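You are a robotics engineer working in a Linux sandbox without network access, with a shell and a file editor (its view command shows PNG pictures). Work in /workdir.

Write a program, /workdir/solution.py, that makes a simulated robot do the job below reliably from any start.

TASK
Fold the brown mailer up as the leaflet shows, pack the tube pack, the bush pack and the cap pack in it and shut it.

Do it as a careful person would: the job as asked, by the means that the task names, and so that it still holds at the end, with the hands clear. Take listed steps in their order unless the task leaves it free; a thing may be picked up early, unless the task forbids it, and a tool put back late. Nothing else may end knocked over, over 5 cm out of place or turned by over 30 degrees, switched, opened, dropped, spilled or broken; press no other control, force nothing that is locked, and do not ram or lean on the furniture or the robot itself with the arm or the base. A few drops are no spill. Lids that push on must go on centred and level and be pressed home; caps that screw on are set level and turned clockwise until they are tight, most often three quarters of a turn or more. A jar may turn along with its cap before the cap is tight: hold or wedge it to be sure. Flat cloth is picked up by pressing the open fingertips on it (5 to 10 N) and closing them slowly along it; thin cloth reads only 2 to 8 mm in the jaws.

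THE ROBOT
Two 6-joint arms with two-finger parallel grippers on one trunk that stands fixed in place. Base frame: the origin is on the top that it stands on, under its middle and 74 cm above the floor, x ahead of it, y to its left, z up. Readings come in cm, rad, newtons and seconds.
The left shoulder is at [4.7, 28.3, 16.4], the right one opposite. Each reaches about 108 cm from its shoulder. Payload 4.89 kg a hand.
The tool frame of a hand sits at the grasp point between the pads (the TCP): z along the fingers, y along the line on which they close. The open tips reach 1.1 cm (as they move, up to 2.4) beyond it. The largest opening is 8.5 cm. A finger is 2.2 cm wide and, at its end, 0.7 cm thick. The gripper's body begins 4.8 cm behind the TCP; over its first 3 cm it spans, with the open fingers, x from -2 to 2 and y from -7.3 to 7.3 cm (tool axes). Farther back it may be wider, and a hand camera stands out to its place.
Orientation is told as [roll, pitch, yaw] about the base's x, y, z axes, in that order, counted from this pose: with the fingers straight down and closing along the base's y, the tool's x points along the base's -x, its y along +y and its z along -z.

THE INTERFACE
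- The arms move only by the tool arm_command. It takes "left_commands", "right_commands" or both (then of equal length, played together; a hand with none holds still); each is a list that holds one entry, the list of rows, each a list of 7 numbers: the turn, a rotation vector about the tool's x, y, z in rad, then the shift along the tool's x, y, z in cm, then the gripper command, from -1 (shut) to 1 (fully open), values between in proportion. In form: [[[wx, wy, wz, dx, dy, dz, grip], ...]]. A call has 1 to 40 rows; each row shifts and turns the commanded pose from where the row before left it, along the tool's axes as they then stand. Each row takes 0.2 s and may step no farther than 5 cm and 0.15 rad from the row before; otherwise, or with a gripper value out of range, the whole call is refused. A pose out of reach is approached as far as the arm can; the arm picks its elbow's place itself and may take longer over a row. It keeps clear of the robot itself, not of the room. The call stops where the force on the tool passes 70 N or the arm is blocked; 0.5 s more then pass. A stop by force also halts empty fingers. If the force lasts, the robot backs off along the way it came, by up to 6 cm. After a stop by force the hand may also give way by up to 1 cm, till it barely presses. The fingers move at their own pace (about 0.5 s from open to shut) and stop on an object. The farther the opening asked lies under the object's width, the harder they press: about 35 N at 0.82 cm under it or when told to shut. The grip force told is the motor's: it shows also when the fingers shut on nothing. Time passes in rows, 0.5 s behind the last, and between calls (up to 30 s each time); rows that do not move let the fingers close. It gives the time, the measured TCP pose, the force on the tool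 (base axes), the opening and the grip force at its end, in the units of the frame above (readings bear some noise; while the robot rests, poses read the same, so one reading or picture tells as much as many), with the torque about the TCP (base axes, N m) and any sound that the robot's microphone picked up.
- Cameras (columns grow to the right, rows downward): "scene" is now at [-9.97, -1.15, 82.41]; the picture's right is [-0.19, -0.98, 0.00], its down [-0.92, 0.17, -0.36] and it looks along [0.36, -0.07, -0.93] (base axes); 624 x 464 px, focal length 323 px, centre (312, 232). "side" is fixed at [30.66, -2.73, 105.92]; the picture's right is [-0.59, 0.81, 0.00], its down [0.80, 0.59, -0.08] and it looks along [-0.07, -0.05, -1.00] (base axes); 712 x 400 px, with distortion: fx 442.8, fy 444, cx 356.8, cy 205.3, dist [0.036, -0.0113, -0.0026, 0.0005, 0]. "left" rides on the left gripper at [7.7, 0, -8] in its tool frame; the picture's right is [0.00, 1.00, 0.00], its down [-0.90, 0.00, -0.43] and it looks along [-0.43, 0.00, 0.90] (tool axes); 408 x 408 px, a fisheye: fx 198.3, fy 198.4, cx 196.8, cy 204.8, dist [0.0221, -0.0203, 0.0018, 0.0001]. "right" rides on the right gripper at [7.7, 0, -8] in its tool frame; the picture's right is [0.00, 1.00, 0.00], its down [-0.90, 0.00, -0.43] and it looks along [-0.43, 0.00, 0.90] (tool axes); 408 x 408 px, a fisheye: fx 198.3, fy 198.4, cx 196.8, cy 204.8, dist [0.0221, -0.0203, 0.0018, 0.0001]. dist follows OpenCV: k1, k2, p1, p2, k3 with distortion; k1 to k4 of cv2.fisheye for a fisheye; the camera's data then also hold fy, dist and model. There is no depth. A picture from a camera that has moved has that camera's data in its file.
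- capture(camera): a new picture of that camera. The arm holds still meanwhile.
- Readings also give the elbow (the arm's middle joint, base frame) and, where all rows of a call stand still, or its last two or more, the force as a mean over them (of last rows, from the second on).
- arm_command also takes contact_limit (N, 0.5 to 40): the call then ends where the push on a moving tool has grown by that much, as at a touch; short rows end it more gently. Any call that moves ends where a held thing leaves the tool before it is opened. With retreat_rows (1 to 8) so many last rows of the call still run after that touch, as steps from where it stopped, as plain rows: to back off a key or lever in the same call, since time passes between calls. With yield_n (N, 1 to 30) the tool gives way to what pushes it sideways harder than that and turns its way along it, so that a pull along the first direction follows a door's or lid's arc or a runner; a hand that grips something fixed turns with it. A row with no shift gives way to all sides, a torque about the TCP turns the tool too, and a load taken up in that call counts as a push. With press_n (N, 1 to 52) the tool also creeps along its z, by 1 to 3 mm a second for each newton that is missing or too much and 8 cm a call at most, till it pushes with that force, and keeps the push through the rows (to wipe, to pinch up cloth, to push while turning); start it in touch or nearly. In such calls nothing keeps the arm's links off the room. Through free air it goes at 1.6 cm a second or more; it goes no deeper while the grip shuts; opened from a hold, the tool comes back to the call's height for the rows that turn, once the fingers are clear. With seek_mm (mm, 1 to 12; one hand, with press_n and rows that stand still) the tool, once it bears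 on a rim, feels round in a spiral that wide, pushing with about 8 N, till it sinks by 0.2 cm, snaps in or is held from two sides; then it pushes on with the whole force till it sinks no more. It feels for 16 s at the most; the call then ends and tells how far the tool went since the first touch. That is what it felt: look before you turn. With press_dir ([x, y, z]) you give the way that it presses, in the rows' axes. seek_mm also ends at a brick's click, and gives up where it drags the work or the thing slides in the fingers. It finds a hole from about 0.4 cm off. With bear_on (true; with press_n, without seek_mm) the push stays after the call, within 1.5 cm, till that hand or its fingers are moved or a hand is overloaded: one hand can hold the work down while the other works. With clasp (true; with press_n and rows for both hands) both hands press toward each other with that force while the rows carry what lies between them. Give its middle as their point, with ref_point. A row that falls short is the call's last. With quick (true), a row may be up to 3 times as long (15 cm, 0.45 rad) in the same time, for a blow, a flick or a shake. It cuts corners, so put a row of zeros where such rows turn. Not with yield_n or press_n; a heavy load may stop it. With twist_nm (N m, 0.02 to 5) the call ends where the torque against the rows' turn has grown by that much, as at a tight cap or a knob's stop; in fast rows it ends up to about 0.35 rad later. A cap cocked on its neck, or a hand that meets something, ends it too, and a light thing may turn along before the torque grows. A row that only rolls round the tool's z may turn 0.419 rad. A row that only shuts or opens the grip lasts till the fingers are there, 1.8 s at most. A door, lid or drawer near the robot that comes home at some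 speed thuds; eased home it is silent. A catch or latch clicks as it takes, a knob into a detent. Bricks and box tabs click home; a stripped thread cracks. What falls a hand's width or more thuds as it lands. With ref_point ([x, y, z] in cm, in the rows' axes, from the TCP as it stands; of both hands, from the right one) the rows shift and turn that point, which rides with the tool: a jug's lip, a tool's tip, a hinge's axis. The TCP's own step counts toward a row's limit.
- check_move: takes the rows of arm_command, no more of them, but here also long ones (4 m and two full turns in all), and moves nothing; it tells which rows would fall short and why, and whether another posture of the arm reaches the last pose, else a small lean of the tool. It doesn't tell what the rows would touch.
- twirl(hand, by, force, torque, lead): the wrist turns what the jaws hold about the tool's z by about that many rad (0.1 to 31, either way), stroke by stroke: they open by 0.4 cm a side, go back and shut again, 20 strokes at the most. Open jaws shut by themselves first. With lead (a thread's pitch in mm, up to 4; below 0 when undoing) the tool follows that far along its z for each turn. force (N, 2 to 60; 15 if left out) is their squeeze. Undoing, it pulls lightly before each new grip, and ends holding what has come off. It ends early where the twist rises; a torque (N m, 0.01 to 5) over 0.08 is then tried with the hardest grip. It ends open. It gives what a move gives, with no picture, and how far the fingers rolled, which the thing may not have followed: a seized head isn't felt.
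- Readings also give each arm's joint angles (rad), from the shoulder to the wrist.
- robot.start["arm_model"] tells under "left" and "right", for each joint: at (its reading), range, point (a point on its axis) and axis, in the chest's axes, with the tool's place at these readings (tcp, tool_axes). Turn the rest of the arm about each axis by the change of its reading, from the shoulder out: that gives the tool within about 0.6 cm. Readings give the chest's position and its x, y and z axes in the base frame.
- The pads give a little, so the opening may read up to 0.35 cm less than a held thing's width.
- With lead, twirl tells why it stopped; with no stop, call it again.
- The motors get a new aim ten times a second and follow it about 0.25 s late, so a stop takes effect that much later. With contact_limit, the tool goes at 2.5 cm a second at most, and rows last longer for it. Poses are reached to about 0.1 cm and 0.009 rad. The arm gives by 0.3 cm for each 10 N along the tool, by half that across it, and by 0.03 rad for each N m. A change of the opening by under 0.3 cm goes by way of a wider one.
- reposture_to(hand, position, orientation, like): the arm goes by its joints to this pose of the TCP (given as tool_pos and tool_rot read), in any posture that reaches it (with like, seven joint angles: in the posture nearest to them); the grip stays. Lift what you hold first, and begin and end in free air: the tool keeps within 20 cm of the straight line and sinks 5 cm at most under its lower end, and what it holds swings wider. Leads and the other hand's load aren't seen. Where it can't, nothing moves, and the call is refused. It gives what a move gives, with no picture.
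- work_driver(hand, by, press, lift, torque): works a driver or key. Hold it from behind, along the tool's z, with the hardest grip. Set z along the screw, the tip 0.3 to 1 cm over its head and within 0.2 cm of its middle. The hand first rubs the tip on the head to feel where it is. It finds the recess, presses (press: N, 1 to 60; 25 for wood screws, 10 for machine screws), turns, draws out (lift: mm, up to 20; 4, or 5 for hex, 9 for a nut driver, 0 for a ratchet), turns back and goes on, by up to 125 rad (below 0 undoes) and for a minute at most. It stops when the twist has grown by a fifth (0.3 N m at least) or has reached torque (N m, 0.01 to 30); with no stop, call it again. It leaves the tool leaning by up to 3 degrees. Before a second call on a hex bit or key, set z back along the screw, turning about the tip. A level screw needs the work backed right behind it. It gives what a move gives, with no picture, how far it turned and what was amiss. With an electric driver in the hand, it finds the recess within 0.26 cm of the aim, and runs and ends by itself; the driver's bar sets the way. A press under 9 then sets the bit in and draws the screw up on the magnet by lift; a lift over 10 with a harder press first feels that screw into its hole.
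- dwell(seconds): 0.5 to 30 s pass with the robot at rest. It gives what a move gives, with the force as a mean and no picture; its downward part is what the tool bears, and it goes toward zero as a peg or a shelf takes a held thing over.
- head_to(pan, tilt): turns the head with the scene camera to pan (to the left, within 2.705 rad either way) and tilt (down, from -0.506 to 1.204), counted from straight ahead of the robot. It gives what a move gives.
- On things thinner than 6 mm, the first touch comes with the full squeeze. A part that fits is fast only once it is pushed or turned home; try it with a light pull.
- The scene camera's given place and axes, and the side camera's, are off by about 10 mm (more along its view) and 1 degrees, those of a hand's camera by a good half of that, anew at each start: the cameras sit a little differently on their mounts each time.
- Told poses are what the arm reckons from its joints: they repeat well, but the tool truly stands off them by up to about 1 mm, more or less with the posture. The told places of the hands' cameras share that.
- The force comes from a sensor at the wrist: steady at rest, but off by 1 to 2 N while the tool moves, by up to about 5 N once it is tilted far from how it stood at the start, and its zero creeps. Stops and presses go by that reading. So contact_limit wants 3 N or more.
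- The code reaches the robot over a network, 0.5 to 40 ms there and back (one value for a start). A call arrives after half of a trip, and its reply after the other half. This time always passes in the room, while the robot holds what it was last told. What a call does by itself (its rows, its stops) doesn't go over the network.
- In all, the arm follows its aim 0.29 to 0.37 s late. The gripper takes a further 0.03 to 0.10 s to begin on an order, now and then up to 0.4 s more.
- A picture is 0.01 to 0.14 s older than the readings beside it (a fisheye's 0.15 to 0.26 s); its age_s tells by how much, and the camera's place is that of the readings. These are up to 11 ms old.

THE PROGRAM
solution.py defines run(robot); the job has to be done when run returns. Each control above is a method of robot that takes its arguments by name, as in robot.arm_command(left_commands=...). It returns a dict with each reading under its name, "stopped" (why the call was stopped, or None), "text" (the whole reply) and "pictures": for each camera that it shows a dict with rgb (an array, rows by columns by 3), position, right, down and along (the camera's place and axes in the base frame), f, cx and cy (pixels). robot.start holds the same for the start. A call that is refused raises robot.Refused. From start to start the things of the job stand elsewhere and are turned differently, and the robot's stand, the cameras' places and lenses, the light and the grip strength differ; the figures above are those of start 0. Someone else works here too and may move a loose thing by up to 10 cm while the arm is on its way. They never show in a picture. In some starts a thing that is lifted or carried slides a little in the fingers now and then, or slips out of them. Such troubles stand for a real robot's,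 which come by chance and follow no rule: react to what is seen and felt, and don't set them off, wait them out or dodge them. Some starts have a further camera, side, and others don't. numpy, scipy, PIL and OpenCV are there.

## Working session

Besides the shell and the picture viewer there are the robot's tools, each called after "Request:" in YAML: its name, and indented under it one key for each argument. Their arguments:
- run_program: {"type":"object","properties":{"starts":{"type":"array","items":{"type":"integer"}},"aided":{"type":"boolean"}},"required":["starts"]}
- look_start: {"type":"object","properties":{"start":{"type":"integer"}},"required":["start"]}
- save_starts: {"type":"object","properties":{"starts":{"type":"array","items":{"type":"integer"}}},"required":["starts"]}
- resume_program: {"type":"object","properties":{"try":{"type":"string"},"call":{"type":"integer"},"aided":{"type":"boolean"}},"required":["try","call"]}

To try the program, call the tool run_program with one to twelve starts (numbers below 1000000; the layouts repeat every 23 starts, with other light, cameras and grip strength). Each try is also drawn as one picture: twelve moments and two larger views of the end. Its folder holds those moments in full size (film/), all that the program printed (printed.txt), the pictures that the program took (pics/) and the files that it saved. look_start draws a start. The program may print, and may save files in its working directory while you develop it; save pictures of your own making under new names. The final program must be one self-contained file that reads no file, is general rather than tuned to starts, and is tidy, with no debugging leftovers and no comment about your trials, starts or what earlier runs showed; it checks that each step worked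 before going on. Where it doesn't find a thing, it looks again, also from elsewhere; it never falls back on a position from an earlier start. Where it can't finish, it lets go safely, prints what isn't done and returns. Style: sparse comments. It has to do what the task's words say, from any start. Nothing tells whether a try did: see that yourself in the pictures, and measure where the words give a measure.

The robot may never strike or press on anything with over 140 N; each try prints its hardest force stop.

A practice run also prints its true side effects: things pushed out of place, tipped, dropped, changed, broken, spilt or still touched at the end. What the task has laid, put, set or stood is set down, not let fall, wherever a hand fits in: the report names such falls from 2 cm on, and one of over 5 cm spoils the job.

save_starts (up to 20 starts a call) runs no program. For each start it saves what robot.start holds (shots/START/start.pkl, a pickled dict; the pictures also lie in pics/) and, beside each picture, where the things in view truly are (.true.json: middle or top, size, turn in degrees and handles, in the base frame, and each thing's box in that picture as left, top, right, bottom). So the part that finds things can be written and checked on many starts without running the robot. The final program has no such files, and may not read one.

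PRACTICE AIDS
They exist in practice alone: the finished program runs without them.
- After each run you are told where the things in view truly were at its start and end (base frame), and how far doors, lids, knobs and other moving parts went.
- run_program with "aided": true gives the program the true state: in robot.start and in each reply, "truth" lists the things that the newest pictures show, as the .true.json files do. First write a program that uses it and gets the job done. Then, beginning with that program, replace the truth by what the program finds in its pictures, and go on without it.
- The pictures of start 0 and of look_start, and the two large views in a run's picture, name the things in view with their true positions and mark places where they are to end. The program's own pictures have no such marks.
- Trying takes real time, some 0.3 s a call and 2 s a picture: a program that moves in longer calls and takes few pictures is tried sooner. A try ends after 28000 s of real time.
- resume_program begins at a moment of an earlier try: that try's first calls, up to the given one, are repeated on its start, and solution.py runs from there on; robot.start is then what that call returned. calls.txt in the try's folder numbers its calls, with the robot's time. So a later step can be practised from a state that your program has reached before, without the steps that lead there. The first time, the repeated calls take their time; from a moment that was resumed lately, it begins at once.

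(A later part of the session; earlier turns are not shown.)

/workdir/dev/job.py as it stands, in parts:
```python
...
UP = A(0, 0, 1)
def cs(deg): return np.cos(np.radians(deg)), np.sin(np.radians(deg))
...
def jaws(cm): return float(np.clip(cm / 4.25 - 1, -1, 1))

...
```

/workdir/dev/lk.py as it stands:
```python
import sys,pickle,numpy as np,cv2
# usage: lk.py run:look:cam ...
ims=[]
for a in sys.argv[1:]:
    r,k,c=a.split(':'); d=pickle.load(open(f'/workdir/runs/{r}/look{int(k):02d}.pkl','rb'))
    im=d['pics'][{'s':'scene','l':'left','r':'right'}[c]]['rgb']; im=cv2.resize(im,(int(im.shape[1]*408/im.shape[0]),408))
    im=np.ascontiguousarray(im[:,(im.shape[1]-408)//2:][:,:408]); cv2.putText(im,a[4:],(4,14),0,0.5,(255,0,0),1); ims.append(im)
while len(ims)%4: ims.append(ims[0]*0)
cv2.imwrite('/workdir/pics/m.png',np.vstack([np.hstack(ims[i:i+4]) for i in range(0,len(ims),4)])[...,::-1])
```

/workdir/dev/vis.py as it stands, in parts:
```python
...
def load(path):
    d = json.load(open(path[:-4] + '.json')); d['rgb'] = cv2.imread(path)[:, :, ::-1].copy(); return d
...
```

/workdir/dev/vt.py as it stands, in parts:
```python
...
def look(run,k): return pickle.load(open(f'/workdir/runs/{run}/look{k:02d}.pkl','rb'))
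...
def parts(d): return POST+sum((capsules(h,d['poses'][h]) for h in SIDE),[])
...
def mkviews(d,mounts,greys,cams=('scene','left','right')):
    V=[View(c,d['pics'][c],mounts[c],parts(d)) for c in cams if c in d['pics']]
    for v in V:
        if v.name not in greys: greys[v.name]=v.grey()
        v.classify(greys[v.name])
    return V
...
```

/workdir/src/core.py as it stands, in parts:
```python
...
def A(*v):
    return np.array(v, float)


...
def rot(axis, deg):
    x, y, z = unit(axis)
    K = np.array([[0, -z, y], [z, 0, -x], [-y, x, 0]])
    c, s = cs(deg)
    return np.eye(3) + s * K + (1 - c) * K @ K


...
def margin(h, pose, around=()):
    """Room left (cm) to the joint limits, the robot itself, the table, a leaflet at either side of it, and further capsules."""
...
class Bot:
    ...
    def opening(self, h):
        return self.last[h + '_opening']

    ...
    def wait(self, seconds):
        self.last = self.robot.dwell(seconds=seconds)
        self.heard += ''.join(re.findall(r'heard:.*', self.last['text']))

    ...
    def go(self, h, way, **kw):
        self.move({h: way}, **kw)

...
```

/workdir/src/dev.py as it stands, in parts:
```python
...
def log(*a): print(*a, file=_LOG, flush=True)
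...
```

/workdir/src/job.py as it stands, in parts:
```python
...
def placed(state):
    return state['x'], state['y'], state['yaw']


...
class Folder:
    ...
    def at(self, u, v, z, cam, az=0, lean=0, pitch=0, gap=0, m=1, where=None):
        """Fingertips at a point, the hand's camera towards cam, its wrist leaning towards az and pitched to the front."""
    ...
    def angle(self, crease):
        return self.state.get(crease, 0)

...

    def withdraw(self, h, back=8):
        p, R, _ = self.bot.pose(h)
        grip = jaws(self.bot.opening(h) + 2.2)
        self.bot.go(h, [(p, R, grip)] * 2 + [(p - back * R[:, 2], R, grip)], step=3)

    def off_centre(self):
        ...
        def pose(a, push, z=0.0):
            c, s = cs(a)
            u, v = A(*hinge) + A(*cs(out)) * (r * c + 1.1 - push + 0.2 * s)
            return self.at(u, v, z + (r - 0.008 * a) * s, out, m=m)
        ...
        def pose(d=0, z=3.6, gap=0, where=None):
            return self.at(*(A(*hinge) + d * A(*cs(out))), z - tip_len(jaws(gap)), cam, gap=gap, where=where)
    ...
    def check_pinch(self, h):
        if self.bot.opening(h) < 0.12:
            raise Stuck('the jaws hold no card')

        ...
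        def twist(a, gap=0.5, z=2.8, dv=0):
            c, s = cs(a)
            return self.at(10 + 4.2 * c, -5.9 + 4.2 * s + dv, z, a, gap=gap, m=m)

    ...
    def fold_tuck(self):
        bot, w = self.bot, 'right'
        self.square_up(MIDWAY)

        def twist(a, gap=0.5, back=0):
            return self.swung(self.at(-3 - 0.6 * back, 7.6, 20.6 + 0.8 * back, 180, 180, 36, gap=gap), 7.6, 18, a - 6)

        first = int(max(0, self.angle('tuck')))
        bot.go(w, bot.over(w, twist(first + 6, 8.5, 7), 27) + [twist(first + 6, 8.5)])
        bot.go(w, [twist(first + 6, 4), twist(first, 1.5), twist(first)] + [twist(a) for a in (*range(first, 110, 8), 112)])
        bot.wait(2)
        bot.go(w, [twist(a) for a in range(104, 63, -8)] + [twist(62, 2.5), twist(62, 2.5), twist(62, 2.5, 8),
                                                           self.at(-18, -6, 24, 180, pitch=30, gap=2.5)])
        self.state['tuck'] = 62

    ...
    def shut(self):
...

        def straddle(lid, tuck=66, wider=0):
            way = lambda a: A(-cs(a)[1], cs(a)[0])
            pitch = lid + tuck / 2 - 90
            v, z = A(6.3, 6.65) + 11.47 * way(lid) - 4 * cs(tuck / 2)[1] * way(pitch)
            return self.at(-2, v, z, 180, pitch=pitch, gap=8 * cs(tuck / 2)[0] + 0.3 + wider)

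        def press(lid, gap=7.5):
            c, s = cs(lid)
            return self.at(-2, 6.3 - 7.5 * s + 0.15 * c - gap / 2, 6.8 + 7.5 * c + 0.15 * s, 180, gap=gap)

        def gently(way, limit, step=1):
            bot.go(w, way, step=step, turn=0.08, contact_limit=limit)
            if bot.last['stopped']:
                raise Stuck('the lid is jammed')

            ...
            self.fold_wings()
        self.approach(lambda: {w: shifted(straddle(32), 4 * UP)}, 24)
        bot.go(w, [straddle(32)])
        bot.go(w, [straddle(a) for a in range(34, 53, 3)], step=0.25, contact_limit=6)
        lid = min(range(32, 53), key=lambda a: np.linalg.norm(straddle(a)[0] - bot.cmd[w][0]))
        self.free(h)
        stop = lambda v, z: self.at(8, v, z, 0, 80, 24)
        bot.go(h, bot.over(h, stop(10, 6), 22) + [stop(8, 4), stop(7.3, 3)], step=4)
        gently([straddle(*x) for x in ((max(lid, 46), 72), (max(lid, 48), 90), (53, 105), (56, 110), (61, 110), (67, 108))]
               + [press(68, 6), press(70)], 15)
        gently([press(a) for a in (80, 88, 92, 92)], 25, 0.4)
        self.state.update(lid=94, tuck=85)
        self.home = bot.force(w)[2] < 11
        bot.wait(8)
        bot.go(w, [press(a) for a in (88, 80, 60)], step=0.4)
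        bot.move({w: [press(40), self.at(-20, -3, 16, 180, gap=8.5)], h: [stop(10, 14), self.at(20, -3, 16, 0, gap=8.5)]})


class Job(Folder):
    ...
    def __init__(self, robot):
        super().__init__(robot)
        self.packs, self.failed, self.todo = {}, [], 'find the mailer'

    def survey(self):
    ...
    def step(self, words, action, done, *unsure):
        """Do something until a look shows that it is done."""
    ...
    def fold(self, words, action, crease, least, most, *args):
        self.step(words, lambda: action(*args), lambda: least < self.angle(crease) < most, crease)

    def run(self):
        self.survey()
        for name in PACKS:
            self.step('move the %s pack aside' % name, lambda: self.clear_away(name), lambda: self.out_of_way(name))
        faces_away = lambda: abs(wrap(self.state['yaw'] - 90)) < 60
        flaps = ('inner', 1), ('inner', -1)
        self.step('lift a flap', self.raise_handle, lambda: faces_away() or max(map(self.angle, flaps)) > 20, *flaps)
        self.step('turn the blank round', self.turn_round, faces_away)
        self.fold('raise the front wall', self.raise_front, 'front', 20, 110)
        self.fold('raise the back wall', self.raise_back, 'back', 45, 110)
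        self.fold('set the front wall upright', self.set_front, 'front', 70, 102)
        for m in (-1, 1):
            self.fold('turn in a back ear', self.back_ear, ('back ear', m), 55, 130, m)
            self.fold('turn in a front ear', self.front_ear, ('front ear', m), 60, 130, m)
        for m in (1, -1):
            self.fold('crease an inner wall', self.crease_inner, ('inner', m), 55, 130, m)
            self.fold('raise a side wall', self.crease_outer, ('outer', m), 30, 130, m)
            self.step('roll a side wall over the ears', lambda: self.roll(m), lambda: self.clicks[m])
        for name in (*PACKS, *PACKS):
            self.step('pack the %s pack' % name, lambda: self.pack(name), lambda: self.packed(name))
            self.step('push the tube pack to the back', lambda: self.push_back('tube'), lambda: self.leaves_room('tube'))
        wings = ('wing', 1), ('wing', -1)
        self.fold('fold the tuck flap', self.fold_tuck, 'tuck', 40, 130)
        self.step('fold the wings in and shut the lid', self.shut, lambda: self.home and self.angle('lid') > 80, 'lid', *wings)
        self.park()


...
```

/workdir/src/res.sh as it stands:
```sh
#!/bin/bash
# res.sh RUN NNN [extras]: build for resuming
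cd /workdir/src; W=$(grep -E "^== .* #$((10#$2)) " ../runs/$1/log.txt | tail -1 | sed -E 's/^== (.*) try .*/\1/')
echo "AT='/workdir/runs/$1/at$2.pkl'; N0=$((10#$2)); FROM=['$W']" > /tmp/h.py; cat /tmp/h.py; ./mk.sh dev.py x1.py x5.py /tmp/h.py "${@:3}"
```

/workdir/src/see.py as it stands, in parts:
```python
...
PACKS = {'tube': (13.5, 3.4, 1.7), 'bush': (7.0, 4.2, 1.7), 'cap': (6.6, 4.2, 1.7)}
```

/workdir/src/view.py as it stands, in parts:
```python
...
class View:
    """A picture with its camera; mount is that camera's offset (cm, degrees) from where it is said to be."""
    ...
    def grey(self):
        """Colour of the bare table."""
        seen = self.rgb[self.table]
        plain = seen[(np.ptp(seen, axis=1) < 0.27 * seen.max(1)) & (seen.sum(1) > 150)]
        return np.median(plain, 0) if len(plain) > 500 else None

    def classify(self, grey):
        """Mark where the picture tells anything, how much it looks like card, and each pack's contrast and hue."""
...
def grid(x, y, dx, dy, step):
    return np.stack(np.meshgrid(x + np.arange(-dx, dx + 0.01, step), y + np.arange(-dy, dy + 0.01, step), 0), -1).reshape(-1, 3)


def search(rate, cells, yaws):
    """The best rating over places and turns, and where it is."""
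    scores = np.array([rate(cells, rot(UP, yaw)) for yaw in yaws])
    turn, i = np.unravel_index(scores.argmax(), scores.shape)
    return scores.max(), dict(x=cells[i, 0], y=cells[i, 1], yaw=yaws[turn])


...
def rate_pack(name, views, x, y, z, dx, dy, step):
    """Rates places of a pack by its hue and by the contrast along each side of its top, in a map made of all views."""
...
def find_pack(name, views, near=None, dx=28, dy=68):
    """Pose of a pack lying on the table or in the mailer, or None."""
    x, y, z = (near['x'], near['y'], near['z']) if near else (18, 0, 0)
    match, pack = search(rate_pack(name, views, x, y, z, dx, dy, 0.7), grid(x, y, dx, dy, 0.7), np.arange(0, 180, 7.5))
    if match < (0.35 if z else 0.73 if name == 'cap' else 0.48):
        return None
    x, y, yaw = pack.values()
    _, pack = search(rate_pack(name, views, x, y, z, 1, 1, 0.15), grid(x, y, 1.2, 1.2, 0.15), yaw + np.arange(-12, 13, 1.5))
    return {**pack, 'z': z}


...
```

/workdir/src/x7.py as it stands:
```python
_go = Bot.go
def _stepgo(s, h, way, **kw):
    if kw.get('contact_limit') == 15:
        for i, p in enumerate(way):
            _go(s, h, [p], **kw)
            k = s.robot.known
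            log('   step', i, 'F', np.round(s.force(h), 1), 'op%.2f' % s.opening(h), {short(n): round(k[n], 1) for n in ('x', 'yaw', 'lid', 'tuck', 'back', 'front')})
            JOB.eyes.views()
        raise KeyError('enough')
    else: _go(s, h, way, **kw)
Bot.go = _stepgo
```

Request:
resume_program:
  try: "060_start247"
  call: 363
  aided: true

```text
start 247: the program ran to its end; ended at 692 s after 66 calls; force stops 0; side effects: mailer lid is still touched; picture: runs/062_start247/film.png
truly, at the start (base frame, cm): brown mailer middle [25.8, -3.8, 0.2], turned 67.0 degrees; tube pack middle [29.8, -36.4, 0.9], turned 143.0 degrees; brown mailer inside top [25.4, -3.6, 0.3], turned 67.0 degrees; bush pack middle [35.4, 41.0, 0.9], turned 173.0 degrees; cap pack middle [17.9, 31.2, 0.9], turned -173.0 degrees; brown mailer front wall middle [34.2, -7.3, 0.2], turned to 0.0 degrees (shut 90.0, open 0.0); brown mailer right inner wall middle [33.8, 15.4, 0.2], turned to 0.0 degrees (shut 90.0, open 0.0)
truly, at the end (base frame, cm): brown mailer middle [18.7, -0.2, 0.2], turned 90.0 degrees; tube pack middle [14.7, -0.2, 1.2], turned 90.0 degrees; brown mailer inside top [18.3, -0.2, 0.3], turned 90.0 degrees; bush pack middle [19.5, 4.7, 1.2], turned -89.0 degrees; cap pack middle [19.7, -4.3, 1.2], turned -92.0 degrees; brown mailer tuck flap middle [24.9, -0.2, 9.2], turned to 76.1 degrees (shut 90.0, open 0.0); brown mailer lid middle [17.9, -0.2, 9.1], turned to 66.5 degrees (shut 90.0, open 0.0); brown mailer front wall middle [24.9, -0.2, 3.4], turned to 84.3 degrees (shut 90.0, open 0.0); brown mailer right wall top middle [18.7, 9.9, 6.7], turned to 86.0 degrees (shut 90.0, open 0.0); brown mailer right lid wing middle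 [18.9, 9.1, 6.9], turned to 88.5 degrees (shut 90.0, open 0.0); brown mailer right outer wall middle [18.7, 10.2, 3.4], turned to 89.6 degrees (shut 90.0, open 0.0); brown mailer back wall middle [12.7, -0.2, 3.4], turned to 88.6 degrees (shut 90.0, open 0.0); brown mailer left lid wing middle [18.9, -9.4, 6.9], turned to 88.5 degrees (shut 90.0, open 0.0); brown mailer left wall top middle [18.7, -10.2, 6.7], turned to 89.5 degrees (shut 90.0, open 0.0); brown mailer left front ear middle [22.3, -10.2, 3.5], turned to 89.5 degrees (shut 90.0, open 0.0); brown mailer left inner wall middle [18.7, -9.8, 3.5], turned to 89.9 degrees (shut 90.0, open 0.0)
truly, parts that move: brown mailer front wall turns from 90 (shut) to 0 (open) degrees: 0 at the start, 0 to 84.3 on the way, 84.3 at the end; brown mailer right inner wall turns from 90 (shut) to 0 (open) degrees: 0 at the start, 0 to 93.4 on the way, 93.4 at the end; brown mailer right wall top turns from 90 (shut) to 0 (open) degrees: 87.3 at the start, 86 to 87.3 on the way, 86 at the end; brown mailer right outer wall turns from 90 (shut) to 0 (open) degrees: 89.8 at the start, 89.5 to 89.8 on the way, 89.6 at the end; brown mailer right back ear turns from 90 (shut) to 0 (open) degrees: 89.5 at the start, 89.5 to 89.5 on the way, 89.5 at the end; brown mailer right lid wing turns from 90 (shut) to 0 (open) degrees: -0.6 at the start, -0.6 to 96.3 on the way, 88.5 at the end; brown mailer back wall turns from 90 (shut) to 0 (open) degrees: 84.5 at the start, 84.4 to 88.6 on the way, 88.6 at the end; brown mailer lid turns from 90 (shut) to 0 (open) degrees: 1.5 at the start, -1.3 to 69 on the way, 66.5 at the end
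```

```bash
cd /workdir; cut -c1-200 runs/062_start247/log.txt | head -60
```

```text
== fold the wings in and shut the lid try 0 #363 t=619
#364 _stepgo+8 l op0.97 @29.5,-0.1,90 FR=84 BA=84 TU=76 BE+=90 O+=90 T+=87 I+=93 I-=90   
#368 look 0 q0.85 err -0.15,0.14,-0.6 TU 60/76  
#369 _stepgo+8 l T-=90   
#370 fold_wings+20 l r BE-=90 O-=90   
#374 look 1 q0.84 err -0.26,0.17,-0.4 TU 59/76  
#376 fold_wings+21 l op0.28 r op0.28 @29.9,-0.1,89 TU=59 W+=95 W-=98   
#377 fold_wings+26 l F1,3,-0 op0.32 r F2,-5,2 op0.32 @18.9,-0.2,89 LI=4   
#378 fold_wings+27 l F2,1,7 op0.32 r F-1,-4,1 op0.32 @18.0,0.0,89 LI=53 W+=91 W-=93   
#379 _stepgo+8 r W-=88   
#380 shut+21 r   
#384 look 2 q0.89 err 0.18,0.20,0.7   
#385 _stepgo+8 r   
   STOP stopped in row 16 (right hand): the force on the tool changed by as much as was asked; the
#386 _stepgo+8 r op8.04   
#387 _stepgo+8 l W+=88   
#388 _stepgo+8 l e0.1,0.0,0.2 TU=62   
#389 _stepgo+3 r TU=72   
   step 0 F [-1.  -0.2  1. ] op6.68 {'X': 18.1, 'YA': 90.0, 'LI': 51.1, 'TU': 72.3, 'BA': 84.9, 'FR': 84.3}
#394 _stepgo+3 r @18.4,-0.2,90 TU=93   
   step 1 F [ 0.4 -0.9  0.7] op6.01 {'X': 18.4, 'YA': 90.0, 'LI': 52.0, 'TU': 92.9, 'BA': 85.3, 'FR': 84.3}
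#399 _stepgo+3 r F-1,-2,3 LI=55 TU=109   
   step 2 F [-0.8 -1.6  2.9] op5.19 {'X': 18.4, 'YA': 90.0, 'LI': 55.3, 'TU': 109.2, 'BA': 85.5, 'FR': 84.3}
#405 _stepgo+3 r TU=113   
   step 3 F [-0.9 -1.5  2.4] op5.00 {'X': 18.3, 'YA': 89.0, 'LI': 57.8, 'TU': 113.2, 'BA': 86.4, 'FR': 84.3}
#410 _stepgo+3 r F-2,-2,2 LI=63   
   step 4 F [-2.1 -1.8  2.2] op4.96 {'X': 18.3, 'YA': 89.0, 'LI': 62.7, 'TU': 113.4, 'BA': 86.6, 'FR': 84.3}
#415 _stepgo+3 r LI=68   
   step 5 F [-0.8 -1.8  1.6] op5.00 {'X': 18.3, 'YA': 89.0, 'LI': 68.5, 'TU': 112.7, 'BA': 87.0, 'FR': 84.3}
#420 _stepgo+3 r op6.12 BA=88 TU=76   
   step 6 F [-0.9 -0.6  0.5] op6.12 {'X': 18.5, 'YA': 90.0, 'LI': 66.5, 'TU': 76.2, 'BA': 87.9, 'FR': 84.3}
#425 _stepgo+3 r @18.7,-0.2,90 FE-=90   
   step 7 F [-0.9 -0.8  2. ] op7.56 {'X': 18.7, 'YA': 90.0, 'LI': 66.5, 'TU': 76.1, 'BA': 88.6, 'FR': 84.3}
    ~~~~~~^^^^^^^^^^^^^^^^^^^^^^^^^^^^^^^^^^^^^^^^^^^^^^^^^^^^^^^^^^^^^^^^^^^^^^^^^^^^^^^^^^^^^^^^^^^^^^^^^^^^^^^^^^^^^
           + [press(68, 6), press(70)], 15)
           ^^^^^^^^^^^^^^^^^^^^^^^^^^^^^^^^
  File "solution.py", line 1135, in gently
    bot.go(w, way, step=step, turn=0.08, contact_limit=limit)
    ~~~~~~^^^^^^^^^^^^^^^^^^^^^^^^^^^^^^^^^^^^^^^^^^^^^^^^^^^
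  File "solution.py", line 1685, in _stepgo
    raise KeyError('enough')
KeyError: 'enough'

real 154
```

```bash
cd /workdir; F='^#[0-9]+ [a-z_]+\+[0-9]+( [lr]( op[0-9.]+)?)+ *$'; awk '/== pack the tube/,0' runs/060_start460/log.txt | cut -c1-200 | head -40; grep -n "find" runs/060_start460/log.txt | head; for r in 461 465 247 245 476; do echo "## $r"; grep -B14 -A8 "not in the jaws" runs/060_start$r/log.txt | grep -E "plan|find|carry|STUCK" | cut -c1-170; done
```

```text
== pack the tube pack try 0 #198 t=353
#199 withdraw+3 l   
   plan tube 18,-35,136 left c180 t-15 a-4 goal[31.8, -33.0, 270.0] r0 [0, 1] gate[33.0, -24.0] 1.0s
#200 park+6 l r e-0.2,0.0,0.1   
#202 carry+7 l   
#206 look 24 q0.83 err -0.10,-0.24,-0.6   
   find tube 24 None None
   find tube 24 None None
   STUCK something has moved
   MARGIN withdraw+3 left 3 6 -50.0 [ 23.5 -40.2  13.2]
#207 withdraw+3 l e-0.9,1.0,-4.5 LI=15 TU=15   
   STUCK the left hand fell short of its aim
   MARGIN withdraw+3 left 3 6 -50.0 [ 24.1 -40.6  16.4]
#208 withdraw+3 l e-1.4,1.4,-7.0 LI=12   
   STUCK the left hand fell short of its aim
   MARGIN withdraw+3 left 0 6 -50.0 [ 23.8 -40.1  14.6]
#209 withdraw+3 l e-1.4,1.4,-7.0 @29.7,-0.2,90 LI=2 TU=2   
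   STUCK the left hand fell short of its aim
   MARGIN withdraw+3 left 0 6 -50.0 [ 23.9 -40.   15.3]
#210 withdraw+3 l e-1.4,1.4,-7.0   
   STUCK the left hand fell short of its aim
   MARGIN withdraw+3 left 3 6 -50.0 [ 24.5 -40.3  18.6]
#211 withdraw+3 l e-1.4,1.3,-6.9   
   STUCK the left hand fell short of its aim
   STUCK the left hand fell short of its aim
FAILED pack the tube pack
   MARGIN withdraw+3 left 3 6 -50.0 [ 24.6 -40.2  19.4]
#212 withdraw+3 l e-1.4,1.2,-7.0   
   STUCK the left hand fell short of its aim
  File "solution.py", line 717, in withdraw
    self.bot.go(h, [(p, R, grip)] * 2 + [(p - back * R[:, 2], R, grip)], step=3)
    ~~~~~~~~~~~^^^^^^^^^^^^^^^^^^^^^^^^^^^^^^^^^^^^^^^^^^^^^^^^^^^^^^^^^^^^^^^^^
  File "solution.py", line 225, in go
    self.move({h: way}, **kw)
    ~~~~~~~~~^^^^^^^^^^^^^^^^
  File "solution.py", line 252, in move
    raise Stuck('the %s hand fell short of its aim' % h)
<run_path>.Stuck: the left hand fell short of its aim

real 993
5:   find tube 1 18.0,-35.1,136 err -0.30,-0.10,-1.5 z0.9
6:   find bush 1 11.8,20.1,90 err -0.05,-0.15,0.0 z0.9
7:   find cap 1 3.0,26.4,66 err -0.00,-0.05,0.0 z0.9
141:   find tube 24 None None
142:   find tube 24 None None
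## 461
   plan tube 22,-37,138 left c0 t15 a0 goal[29.8, 0.2, 89.9] r0 [0, 1] gate[33.0, -24.0] 0.8s
#202 carry+7 l   
   find tube 24 22.2,-37.4,138 err -0.05,0.05,0.0 z0.9
#207 carry+21 l   
#208 carry+22 l   
#209 carry+26 l   
#210 carry+29 l   
   STUCK the tube pack is not in the jaws
## 465
   find tube 1 21.9,-27.4,20 err -0.10,-0.10,-0.5 z0.9
   find bush 1 24.4,40.5,153 err -0.45,0.00,2.0 z0.9
   find cap 1 33.5,32.3,22 err -0.35,0.05,-0.5 z0.9
   plan tube 22,-27,20 right c180 t15 a0 goal[31.8, -37.5, 90.0] r0 [0, 0] gate[24.0, -27.0] 0.2s
#14 carry+7 r   
   find tube 2 21.9,-27.2,20 err -0.05,0.10,-0.5 z0.9
#19 carry+21 r   
#20 carry+22 r   
#21 carry+26 r op3.40   
#22 carry+29 r op3.40   
#24 carry+29 r   
   STUCK the tube pack is not in the jaws
   find tube 4 24.1,-29.5,34 err -0.05,0.00,0.5 z0.9
   plan tube 32,-38,90 right c0 t15 a-4 goal[29.8, 0.2, 89.5] r0 [0, 0] gate[32.0, -44.0] 1.5s
#306 carry+7 r   
   find tube 36 32.0,-37.6,90 err 0.20,0.10,0.0 z0.9
#311 carry+21 r   
#312 carry+22 r   
#313 carry+26 r op3.40   
#314 carry+29 r op3.40   
#316 carry+29 r   
   STUCK the tube pack is not in the jaws
   find tube 38 None None
## 247
   plan tube 30,-36,144 right c0 t15 a-4 goal[29.7, -0.4, 89.8] r0 [0, 0] gate[35.0, -40.0] 2.4s
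#196 carry+7 r   
   find tube 23 29.9,-36.7,142 err 0.15,-0.35,-0.5 z0.9
#201 carry+21 r   
#202 carry+22 r   
#203 carry+26 r op3.40   
#204 carry+29 r op3.40   
#205 carry+29 r op2.37   
   STUCK the tube pack is not in the jaws
   find tube 25 None None
## 245
   find tube 1 26.7,-53.3,28 err -0.10,0.20,-3.5 z0.9
   find bush 1 14.5,21.5,118 err -0.10,0.05,0.5 z0.9
   find cap 1 30.9,17.7,154 err 0.10,0.00,-0.5 z0.9
   plan cap 31,18,154 left c0 t0 a0 goal[31.8, 34.5, 90.0] r0 [0, 0] gate[31.0, 18.0] 0.0s
#14 carry+7 l   
   find cap 2 30.9,17.5,154 err 0.15,-0.20,-0.5 z0.9
#19 carry+21 l   
#20 carry+22 l   
#21 carry+26 l   
#22 carry+29 l   
   STUCK the cap pack is not in the jaws
   find cap 4 31.7,27.1,141 err 0.10,0.05,-1.0 z0.9
## 476
   find bush 1 23.1,16.7,21 err 0.15,0.00,1.0 z0.9
   find cap 1 9.0,16.2,86 err -0.05,0.05,-0.5 z0.9
   plan bush 23,17,21 left c0 t0 a0 goal[31.8, 34.5, 90.0] r0 [0, 0] gate[23.0, 17.0] 0.0s
#14 carry+7 l   
   find bush 2 22.9,16.9,21 err -0.10,0.20,1.0 z0.9
#19 carry+21 l   
#20 carry+22 l   
#21 carry+26 l op4.21   
#22 carry+29 l op4.21   
#23 carry+29 l op4.21   
#25 carry+29 l   
   STUCK the bush pack is not in the jaws
   find bush 4 28.0,26.7,60 err 0.25,0.05,1.0 z0.9
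```

```bash
cd /workdir; grep -A30 "not in the jaws" runs/060_start461/log.txt | grep -E "find|plan|==|STUCK|MARGIN" | cut -c1-170; grep -A22 "#205 carry" runs/060_start247/log.txt | grep -E "find|plan|==|STUCK|MARGIN"; grep -A22 "#316 carry" runs/060_start465/log.txt | grep -E "find|plan|==|STUCK|MARGIN"; python3 dev/lk.py 060_start460:24:s 060_start460:24:l 060_start460:24:r 060_start460:23:s; python3 - <<'EOF'
import pickle
for k in (1,23,24):
    d=pickle.load(open(f'/workdir/runs/060_start460/look{k:02d}.pkl','rb')); print(k,{n:(t['centre'],t.get('yaw')) for n,t in d['things'].items() if 'pack' in n})
EOF
```

```text
   STUCK the tube pack is not in the jaws
   MARGIN withdraw+3 left 5 6 -0.6 [ 24.3 -39.1  13. ]
   MARGIN park+6 left 0 25 -0.6 [ 24.3 -39.1  13. ]
== pack the tube pack try 1 #216 t=378
   find tube 26 None None
   find tube 27 26.9,-29.4,136 err 0.05,0.10,-1.5 z0.9
   plan tube 27,-29,136 right c0 t15 a-4 goal[29.8, 0.2, 89.5] r0 [0, 0] gate[32.0, -34.0] 0.9s
   find tube 28 27.0,-29.2,138 err 0.10,0.30,0.0 z0.9
   STUCK the tube pack is not in the jaws
== pack the tube pack try 1 #211 t=389
   find tube 25 None None
   find tube 26 32.1,-24.6,96 err 0.15,0.00,-1.0 z0.9
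   plan tube 32,-25,96 right c180 t-15 a-4 goal[29.7, -0.2, 90.4] r0 [0, 0] gate[33.0, -31.0] 1.7s
   find tube 27 32.2,-24.4,96 err 0.20,0.20,-1.0 z0.9
   STUCK the tube pack is not in the jaws
== pack the tube pack try 1 #322 t=518
   find tube 38 None None
   find tube 39 32.1,-29.1,90 err -0.05,0.00,0.0 z0.9
   plan tube 32,-29,90 right c180 t15 a4 goal[29.6, 0.2, -90.3] r0 [0, 0] gate[32.0, -22.0] 2.1s
   find tube 40 32.2,-29.0,90 err -0.00,0.05,0.0 z0.9
1 {'tube pack': ([18.3, -35.0, 0.9], 138.0), 'bush pack': ([11.9, 20.2, 0.9], 90.0), 'cap pack': ([3.0, 26.4, 0.9], 66.0)}
23 {'tube pack': ([18.3, -35.0, 0.9], 138.0), 'bush pack': ([11.9, 20.2, 0.9], 90.0), 'cap pack': ([3.0, 26.4, 0.9], 66.0)}
24 {'tube pack': ([18.3, -35.0, 0.9], 138.0), 'bush pack': ([11.9, 20.2, 0.9], 90.0), 'cap pack': ([3.0, 26.4, 0.9], 66.0)}
```

View /workdir/pics/m.png

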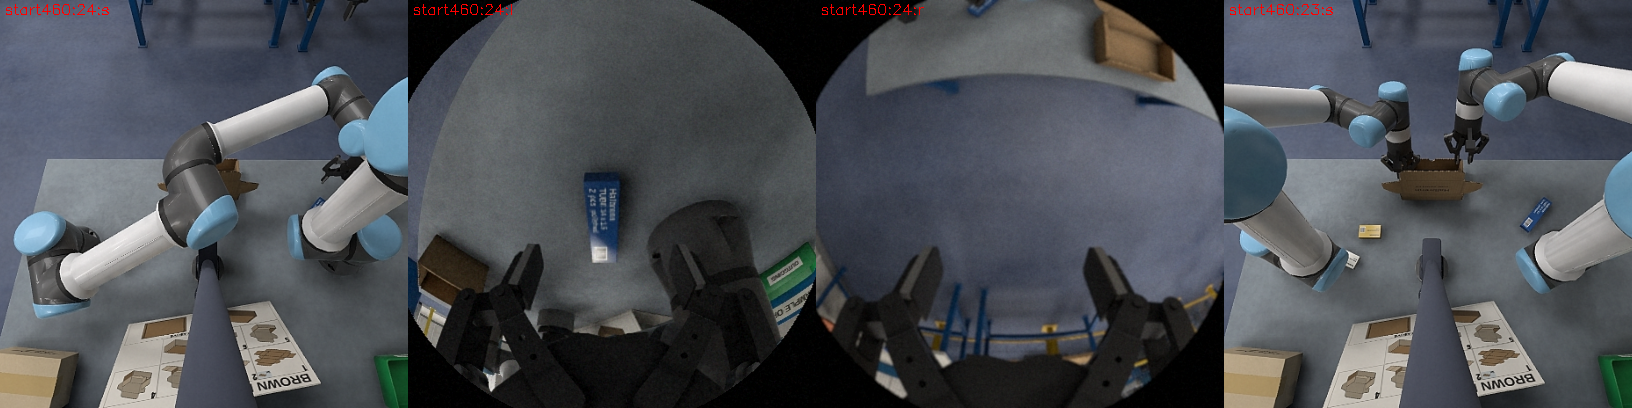

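```bash
cd /workdir; cat dev/vt.py; cat > dev/k8.py <<'EOF'
exec(open('/workdir/dev/vt.py').read())
d=look('060_start460',24)
V=mkviews(d)
for vs,nm in ((V[1:2],'own'),(V,'all')):
    print(nm, search(rate_pack('tube', vs, 18,-35,0,4,4,0.7), grid(18,-35,4,4,0.7), np.arange(0,180,7.5)))
v=V[1]
for r in range(165,275,6): print(r, np.round(v.rgb[r,196]), np.round(v.tones['tube'][0][r,196],2), np.round(v.tones['tube'][1][r,196],2), v.clear[r,196])
print(d['greys'], v.grey())
EOF
python3 dev/k8.py
```

```text
import sys,pickle,glob,json,time
src='/workdir/src/'
exec(open(src+'core.py').read()+open(src+'see.py').read()+open(src+'view.py').read())
def look(run,k): return pickle.load(open(f'/workdir/runs/{run}/look{k:02d}.pkl','rb'))
def looks(run): return [pickle.load(open(f,'rb')) for f in sorted(glob.glob(f'/workdir/runs/{run}/look*.pkl'))]
def parts(d): return POST+sum((capsules(h,d['poses'][h]) for h in SIDE),[])
def tstate(d): return {**{k:v for k,v in d['expect'].items()},**d['known']}
def save(ims,n=4,size=None,name='m'):
    ims=[cv2.resize(np.uint8(np.clip(i,0,255)),size or (408,408),interpolation=cv2.INTER_AREA) for i in ims]
    while len(ims)%n: ims.append(ims[0]*0)
    cv2.imwrite(f'/workdir/pics/{name}.png',np.vstack([np.hstack(ims[i:i+n]) for i in range(0,len(ims),n)])[...,::-1])
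def mkviews(d,mounts,greys,cams=('scene','left','right')):
    V=[View(c,d['pics'][c],mounts[c],parts(d)) for c in cams if c in d['pics']]
    for v in V:
        if v.name not in greys: greys[v.name]=v.grey()
        v.classify(greys[v.name])
    return V
def draw(v,state,shape=None,name='mailer',reach=None):
    shape=shape or MAILER
    im=v.rgb.copy(); im[v.known<0.5]*=0.5; M=shape.mask(v,state); im[cv2.morphologyEx(M,cv2.MORPH_GRADIENT,np.ones((2,2),np.uint8))>0]=(0,255,0)
    if v.name=='scene': im=im[60:300,190:430]
    return im
def ortho(views,state,lim=(-26,26,-14,32),res=0.05,z=0.3,power=4):
    u,w=np.meshgrid(np.arange(lim[0],lim[1],res),np.arange(lim[3],lim[2],-res)); P=np.stack([u,w,u*0+z],-1)@rot(UP,state['yaw']).T+A(state['x'],state['y'],0)
    acc=0;W=1e-30
    for v in views:
        q=v.project(P); d=np.linalg.norm(P-v.eye,axis=-1); k=sample(v.known,q)*(v.f[0]/d*(v.eye[2]/d))**power
        acc=acc+k[...,None]*sample(np.dstack([v.paint['mailer'],v.light]),q); W=W+k
    return acc/W[...,None]
RUNS=('043_start46','043_start49','043_start60','043_start65')Traceback (most recent call last):
  File "/workdir/dev/k8.py", line 3, in <module>
    V=mkviews(d)
TypeError: mkviews() missing 2 required positional arguments: 'mounts' and 'greys'
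```

```bash
cd /workdir; cat >> dev/vt.py <<'EOF'

def mkv(d):
    V=[View(c,d['pics'][c],d['mounts'][c].copy(),parts(d)) for c in ('scene','left','right')]
    for v in V:
        grey=v.grey(); first=d['greys'].get(v.name, grey)
        v.classify(first if grey is None else first*np.clip(grey.sum()/first.sum(),0.75,1.3))
    return V
EOF
sed -i 's/mkviews(d)/mkv(d)/' dev/k8.py; python3 dev/k8.py; ls runs | tr '\n' ' '; df -h /workdir | tail -1
```

```text
own (np.float32(0.45778474), {'x': np.float64(18.200000000000003), 'y': np.float64(-35.5), 'yaw': np.float64(142.5)})
all (np.float32(0.45776626), {'x': np.float64(18.200000000000003), 'y': np.float64(-35.5), 'yaw': np.float64(142.5)})
165 [50. 54. 55.] 0.16 0.0 True
171 [34. 41. 45.] 0.53 0.0 True
177 [14. 24. 43.] 1.79 2.0 True
183 [18. 42. 75.] 2.5 2.0 True
189 [ 74.  90. 106.] 1.7 2.0 True
195 [49. 65. 84.] 2.03 2.0 True
201 [101. 108. 120.] 0.74 0.24 True
207 [33. 54. 80.] 2.5 2.0 True
213 [ 75.  90. 110.] 1.88 2.0 True
219 [ 64.  83. 108.] 2.5 2.0 True
225 [42. 61. 88.] 2.5 2.0 True
231 [19. 43. 79.] 2.5 2.0 True
237 [27. 50. 86.] 2.5 2.0 True
243 [ 62.  77. 105.] 2.43 2.0 True
249 [149. 147. 140.] 0.0 0.0 True
255 [181. 177. 170.] 0.0 0.0 True
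261 [146. 145. 150.] 0.0 0.0 True
267 [93. 95. 98.] 0.0 0.0 True
273 [ 96.  99. 101.] 0.0 0.0 True
{'scene': array([106.52356 , 111.37154 , 115.540474], dtype=float32), 'left': array([104.22994, 108.83058, 111.05843], dtype=float32), 'right': array([102.36773, 105.47838, 106.67499], dtype=float32)} [77.88208  81.82297  84.046196]
003_start20 004_start20 005_start20 006_start20 007_start22 008_start22 009_start22 010_start22 011_start22 012_start22 013_start22 014_start22 015_start22 016_start22 017_start22 018_start22 019_start22 020_start22 021_start0 022_start22 023_start22 024_start10 025_start22 026_start10 027_start10 028_start10 029_start10 030_start10 031_start10 032_start10 033_start10 034_start10 035_start10 036_start10 037_start10 038_start10 039_start10 040_start10 041_start10 042_start46 042_start49 042_start60 042_start65 043_start46 043_start49 043_start60 043_start65 044_start46 045_start46 046_start0 046_start16 046_start4 046_start9 047_start116 047_start117 047_start118 047_start121 047_start122 047_start123 047_start125 047_start126 047_start129 047_start133 047_start134 047_start137 048_start0 049_start4 050_start4 051_start4 052_start4 053_start230 053_start231 053_start232 053_start233 053_start235 053_start236 053_start237 053_start238 053_start239 053_start240 053_start241 053_start246 054_start239 055_start239 056_start239 057_start239 058_start239 059_start232 059_start234 059_start236 059_start238 059_start239 059_start240 059_start241 059_start242 059_start243 059_start244 059_start245 059_start248 060_start245 060_start247 060_start249 060_start250 060_start251 060_start252 060_start460 060_start461 060_start463 060_start465 060_start467 060_start476 061_start247 062_start247 /dev/vda        252G  7.2G   74G   9% /
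```

```bash
cd /workdir; cat > dev/k9.py <<'EOF'
exec(open('/workdir/dev/vt.py').read())
import re,os
out=[]
for D in sorted(glob.glob('/workdir/runs/0[56][390]_*')):
    run=os.path.basename(D)
    if run[:3] not in ('053','059','060'): continue
    L=open(D+'/log.txt').read().splitlines()
    for i,l in enumerate(L):
        m=re.match(r'#\d+ (carry|slide)\+\d+ ([lr])',l)
        if m and i+2<len(L):
            nxt=[x for x in L[i+1:i+4] if x.startswith('   find')]
            lk=[x for x in L[i+1:i+3] if ' look ' in x]
            if nxt and lk:
                name,k=nxt[0].split()[1:3]; d=look(run,int(k)); t=d['things'].get(name+' pack')
                if not t or t['centre'][2]>1.1: continue
                V=mkv(d); v=V[1:2] if m[2]=='l' else V[2:3]; x,y=t['centre'][:2]
                s,p=search(rate_pack(name,v,x,y,0,4,4,0.7),grid(x,y,4,4,0.7),np.arange(0,180,7.5))
                # other packs' ratings at this place stand for an empty spot
                f={n:round(float(search(rate_pack(n,v,x+dx,y+dy,0,4,4,0.7),grid(x+dx,y+dy,4,4,0.7),np.arange(0,180,15))[0]),2) for n in PACKS if n!=name for dx,dy in ((0,0),)}
                print(run,k,name,'%.2f'%s,'%.1f'%np.hypot(p['x']-x,p['y']-y),f,flush=True)
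EOF
python3 dev/k9.py > /tmp/k9.txt; for n in tube bush cap; do echo $n $(awk -v n=$n '$3==n{print $4}' /tmp/k9.txt | sort -n | head -12 | tr '\n' ' ') count $(awk -v n=$n '$3==n' /tmp/k9.txt | wc -l); echo false $(grep -o "'$n': [0-9.-]*" /tmp/k9.txt | awk '{print $2}' | sort -rn | head -8 | tr '\n' ' '); done; awk '$5>1' /tmp/k9.txt
```

```text
tube 0.32 0.32 0.44 0.55 0.64 0.65 0.66 0.67 0.71 0.76 0.77 0.78 count 53
false 0.05 0.04 0.03 0.02 0.02 0.02 0.02 0.01
bush 0.56 0.56 0.77 0.79 0.80 0.81 0.83 0.84 0.84 0.84 0.85 0.85 count 50
false 0.25 0.19 0.18 0.04 0.01 0.0 0.0 0.0
cap 0.82 0.82 0.84 0.85 0.87 0.87 0.87 0.88 0.88 0.88 0.88 0.88 count 60
false 0.51 0.5 0.45 0.39 0.36 0.36 0.35 0.34
```

```bash
cd /workdir; awk '$4<0.6' /tmp/k9.txt; python3 dev/lk.py $(awk '$4<0.6{print $1":"$2":l", $1":"$2":r"}' /tmp/k9.txt | sort -u | head -8)
```

```text
053_start230 26 tube 0.55 0.5 {'bush': 0.0, 'cap': 0.39}
053_start239 5 bush 0.56 0.5 {'tube': 0.0, 'cap': 0.34}
059_start239 5 bush 0.56 0.5 {'tube': 0.0, 'cap': 0.35}
059_start244 25 tube 0.32 0.5 {'bush': 0.0, 'cap': 0.27}
059_start244 25 tube 0.32 0.5 {'bush': 0.0, 'cap': 0.27}
060_start460 24 tube 0.44 0.7 {'bush': 0.0, 'cap': 0.45}
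```

View /workdir/pics/m.png

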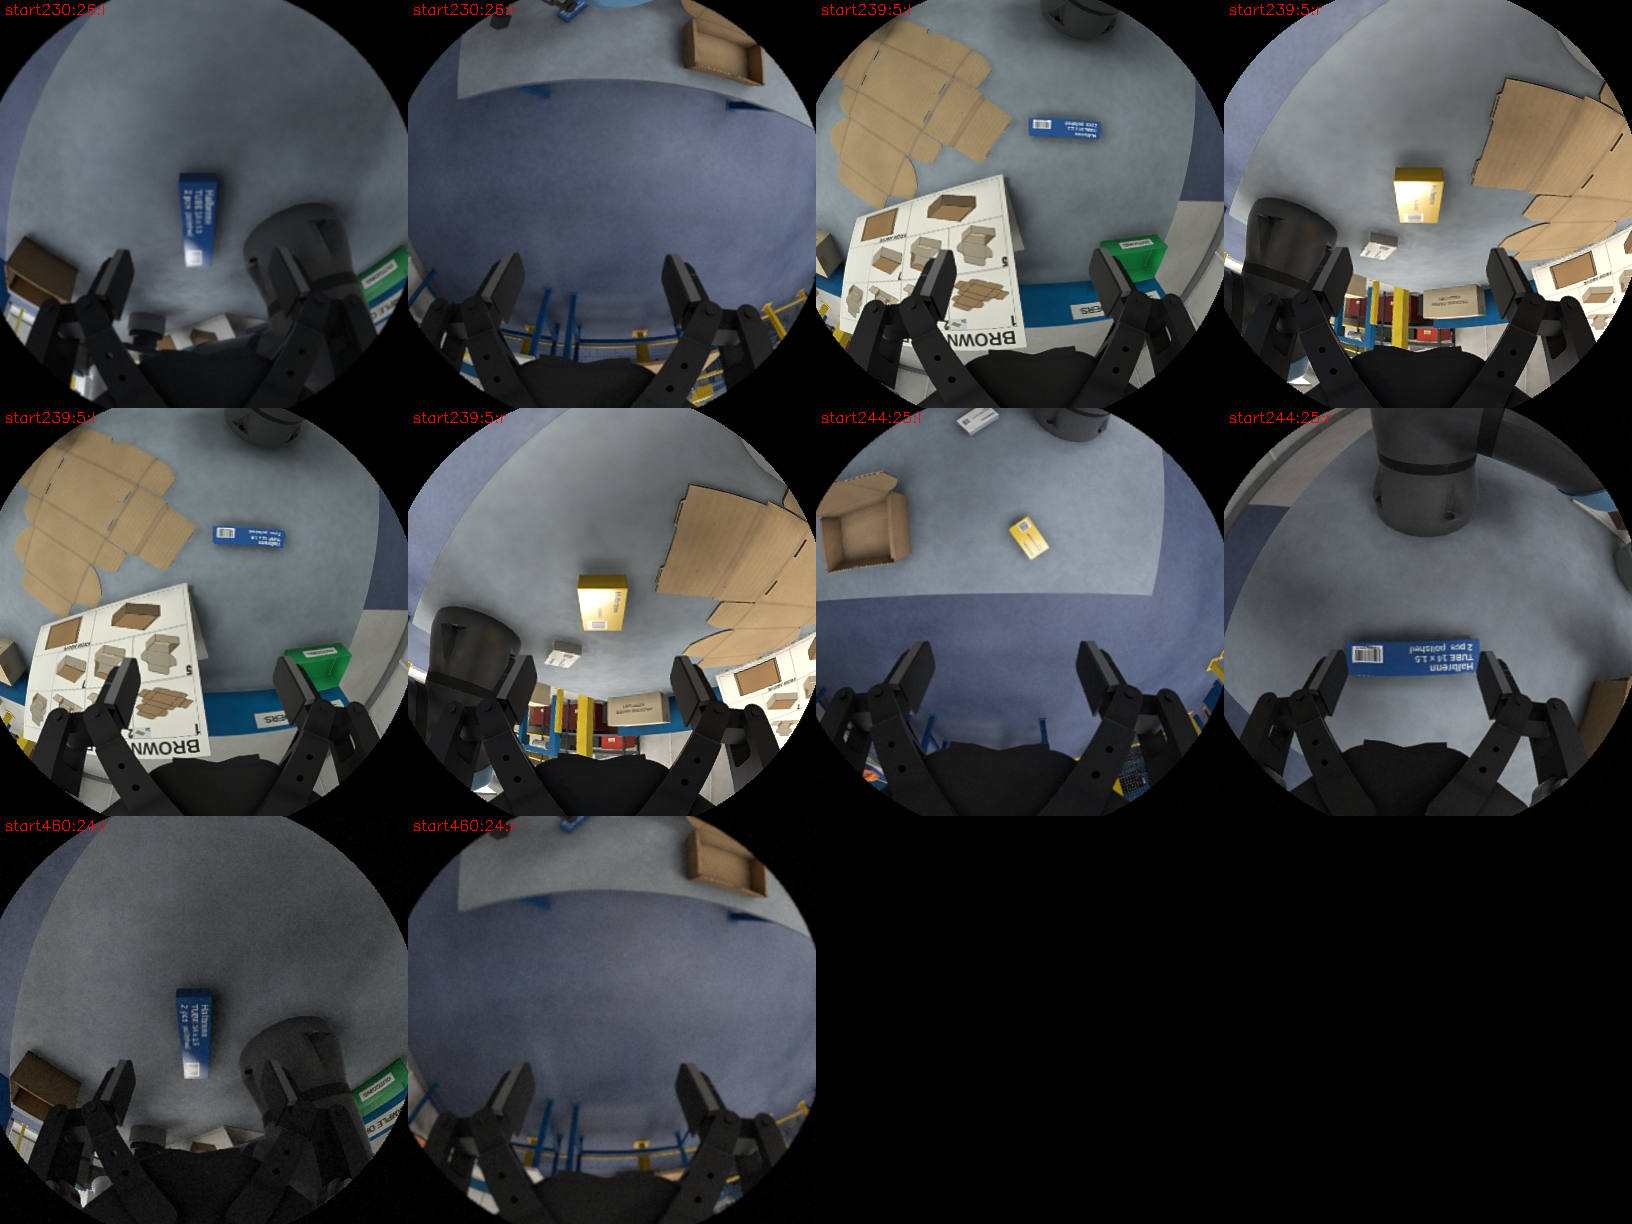

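```bash
cd /workdir; grep -h -E "^== .* try [1-9]" runs/059_*/log.txt runs/060_*/log.txt | sed -E 's/ #.*//' | sort | uniq -c | sort -rn | head -20; grep -B6 -A12 "not seen as expected" runs/060_start465/log.txt | cut -c1-160; cd src; cp job.py job_060.py.bak; python3 - <<'EOF'
import re
s=open('job.py').read()
def rep(a,b):
    global s
    assert s.count(a)==1,(s.count(a),a); s=s.replace(a,b)
rep('''    def withdraw(self, h, back=8):
        p, R, _ = self.bot.pose(h)
        grip = jaws(self.bot.opening(h) + 2.2)
        self.bot.go(h, [(p, R, grip)] * 2 + [(p - back * R[:, 2], R, grip)], step=3)
''','''    def withdraw(self, h):
        """Open the jaws a little and draw them back, as far as the arm has room for it."""
        p, R, _ = self.bot.pose(h)
        poses = [(p - back * R[:, 2], R, jaws(self.bot.opening(h) + 2.2)) for back in (8, 6, 4, 2, 0)]
        least = min(-0.3, margin(h, poses[-1]))
        self.bot.go(h, [poses[-1]] * 2 + [next(pose for pose in poses if margin(h, pose) >= least)], step=3)
''')
rep('''        first = int(max(0, self.angle('tuck')))
''','''        if self.retry:
            self.look('tuck')
        first = int(max(0, self.angle('tuck')))
''')
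rep('''[twist(a) for a in (*range(first, 110, 8), 112)])
        bot.wait(2)
''','''[twist(a) for a in (*range(first, 110, 8), 112)])
        bot.go(w, [twist(108, 0)] * 3)
        self.check_pinch(w)
''')
rep('''        self.fold('fold the tuck flap', self.fold_tuck, 'tuck', 40, 130)
''','''        self.step('fold the tuck flap', self.fold_tuck, lambda: self.angle('tuck') > 30)
''')
rep('''        def straddle(lid, tuck=66, wider=0):
            way = lambda a: A(-cs(a)[1], cs(a)[0])
            pitch = lid + tuck / 2 - 90
            v, z = A(6.3, 6.65) + 11.47 * way(lid) - 4 * cs(tuck / 2)[1] * way(pitch)
            return self.at(-2, v, z, 180, pitch=pitch, gap=8 * cs(tuck / 2)[0] + 0.3 + wider)
''','''        def straddle(lid, tuck=66, from_crease=4):
            way = lambda a: A(-cs(a)[1], cs(a)[0])
            pitch, (half, depth) = lid + tuck / 2 - 90, from_crease * A(*cs(tuck / 2))
            v, z = A(6.3, 6.65) + 11.47 * way(lid) - depth * way(pitch)
            return self.at(-2, v, z, 180, pitch=pitch, gap=2 * half + 0.3)
''')
rep('''        gently([straddle(*x) for x in ((max(lid, 46), 72), (max(lid, 48), 90), (53, 105), (56, 110), (61, 110), (67, 108))]
               + [press(68, 6), press(70)], 15)
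''','''        way = (max(lid, 46), 72), (max(lid, 48), 90), (53, 105), (56, 110), (61, 110), (66, 108), (71, 104, 3.1), (76, 98, 2.3)
        gently([straddle(*x) for x in way] + [press(77, 4.2), press(78, 6)], 15)
''')
rep('''        self.packs, self.failed, self.todo = {}, [], 'find the mailer'
''','''        self.packs, self.failed, self.todo, self.seen_at = {}, [], 'find the mailer', None

    def look(self, *unsure):
        """The packs in the mailer go along with it."""
        moved = super().look(*unsure)
        now = placed(self.state)
        (x, y, yaw), self.seen_at = self.seen_at or now, now
        for pack in self.packs.values():
            if pack and pack['z']:
                dx, dy, _ = rot(UP, now[2] - yaw) @ A(pack['x'] - x, pack['y'] - y, 0)
                pack.update(x=now[0] + dx, y=now[1] + dy, yaw=pack['yaw'] + now[2] - yaw)
        return moved
''')
open('job.py','w').write(s)
s=open('view.py').read()
rep('''    if match < (0.35 if z else 0.73 if name == 'cap' else 0.48):''','''    if match < (0.35 if z else (0.73 if name == 'cap' else 0.48) - 0.17 * (dx < 5)):''')
open('view.py','w').write(s)
EOF
./res.sh 060_start247 363 x7.py
```

```text
     11 == pack the cap pack try 1
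      7 == pack the tube pack try 1
      2 == pack the bush pack try 1
      2 == move the cap pack aside try 1
      2 == fold the wings in and shut the lid try 3
      1 == pack the tube pack try 2
      1 == move the tube pack aside try 1
      1 == move the bush pack aside try 1
      1 == fold the wings in and shut the lid try 5
      1 == fold the wings in and shut the lid try 4
      1 == fold the wings in and shut the lid try 2
      1 == fold the wings in and shut the lid try 1
      1 == fold the tuck flap try 2
      1 == fold the tuck flap try 1
#51 lower+3 l op3.40   
   STOP stopped in row 6 (left hand): the force on the tool changed by as much as was asked; the c
#52 lower+4 l op3.40   
#53 release+2 l   
#54 release+3 l   
#58 look 6 q0.47 err -0.22,-0.10,-0.2   
   STUCK the mailer is not seen as expected
#59 withdraw+3 l   
#60 park+6 l r   
#64 look 7 q0.92 err -0.16,-0.03,-0.2   
== move the bush pack aside try 0 #64 t=84
   plan bush 24,41,153 left c0 t30 a0 goal[25.0, -34.5, 270.0] r0 [0, 1] gate[29.0, 38.0] 1.2s
#65 park+6 l r   
#67 carry+7 l   
#71 look 8 q0.91 err -0.17,-0.01,-0.4   
   find bush 8 24.6,40.4,152 err -0.25,-0.10,0.5 z0.9
#72 carry+21 l   
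#73 carry+22 l   
#74 carry+26 l op4.20   
AT='/workdir/runs/060_start247/at363.pkl'; N0=363; FROM=['fold the wings in and shut the lid']
```

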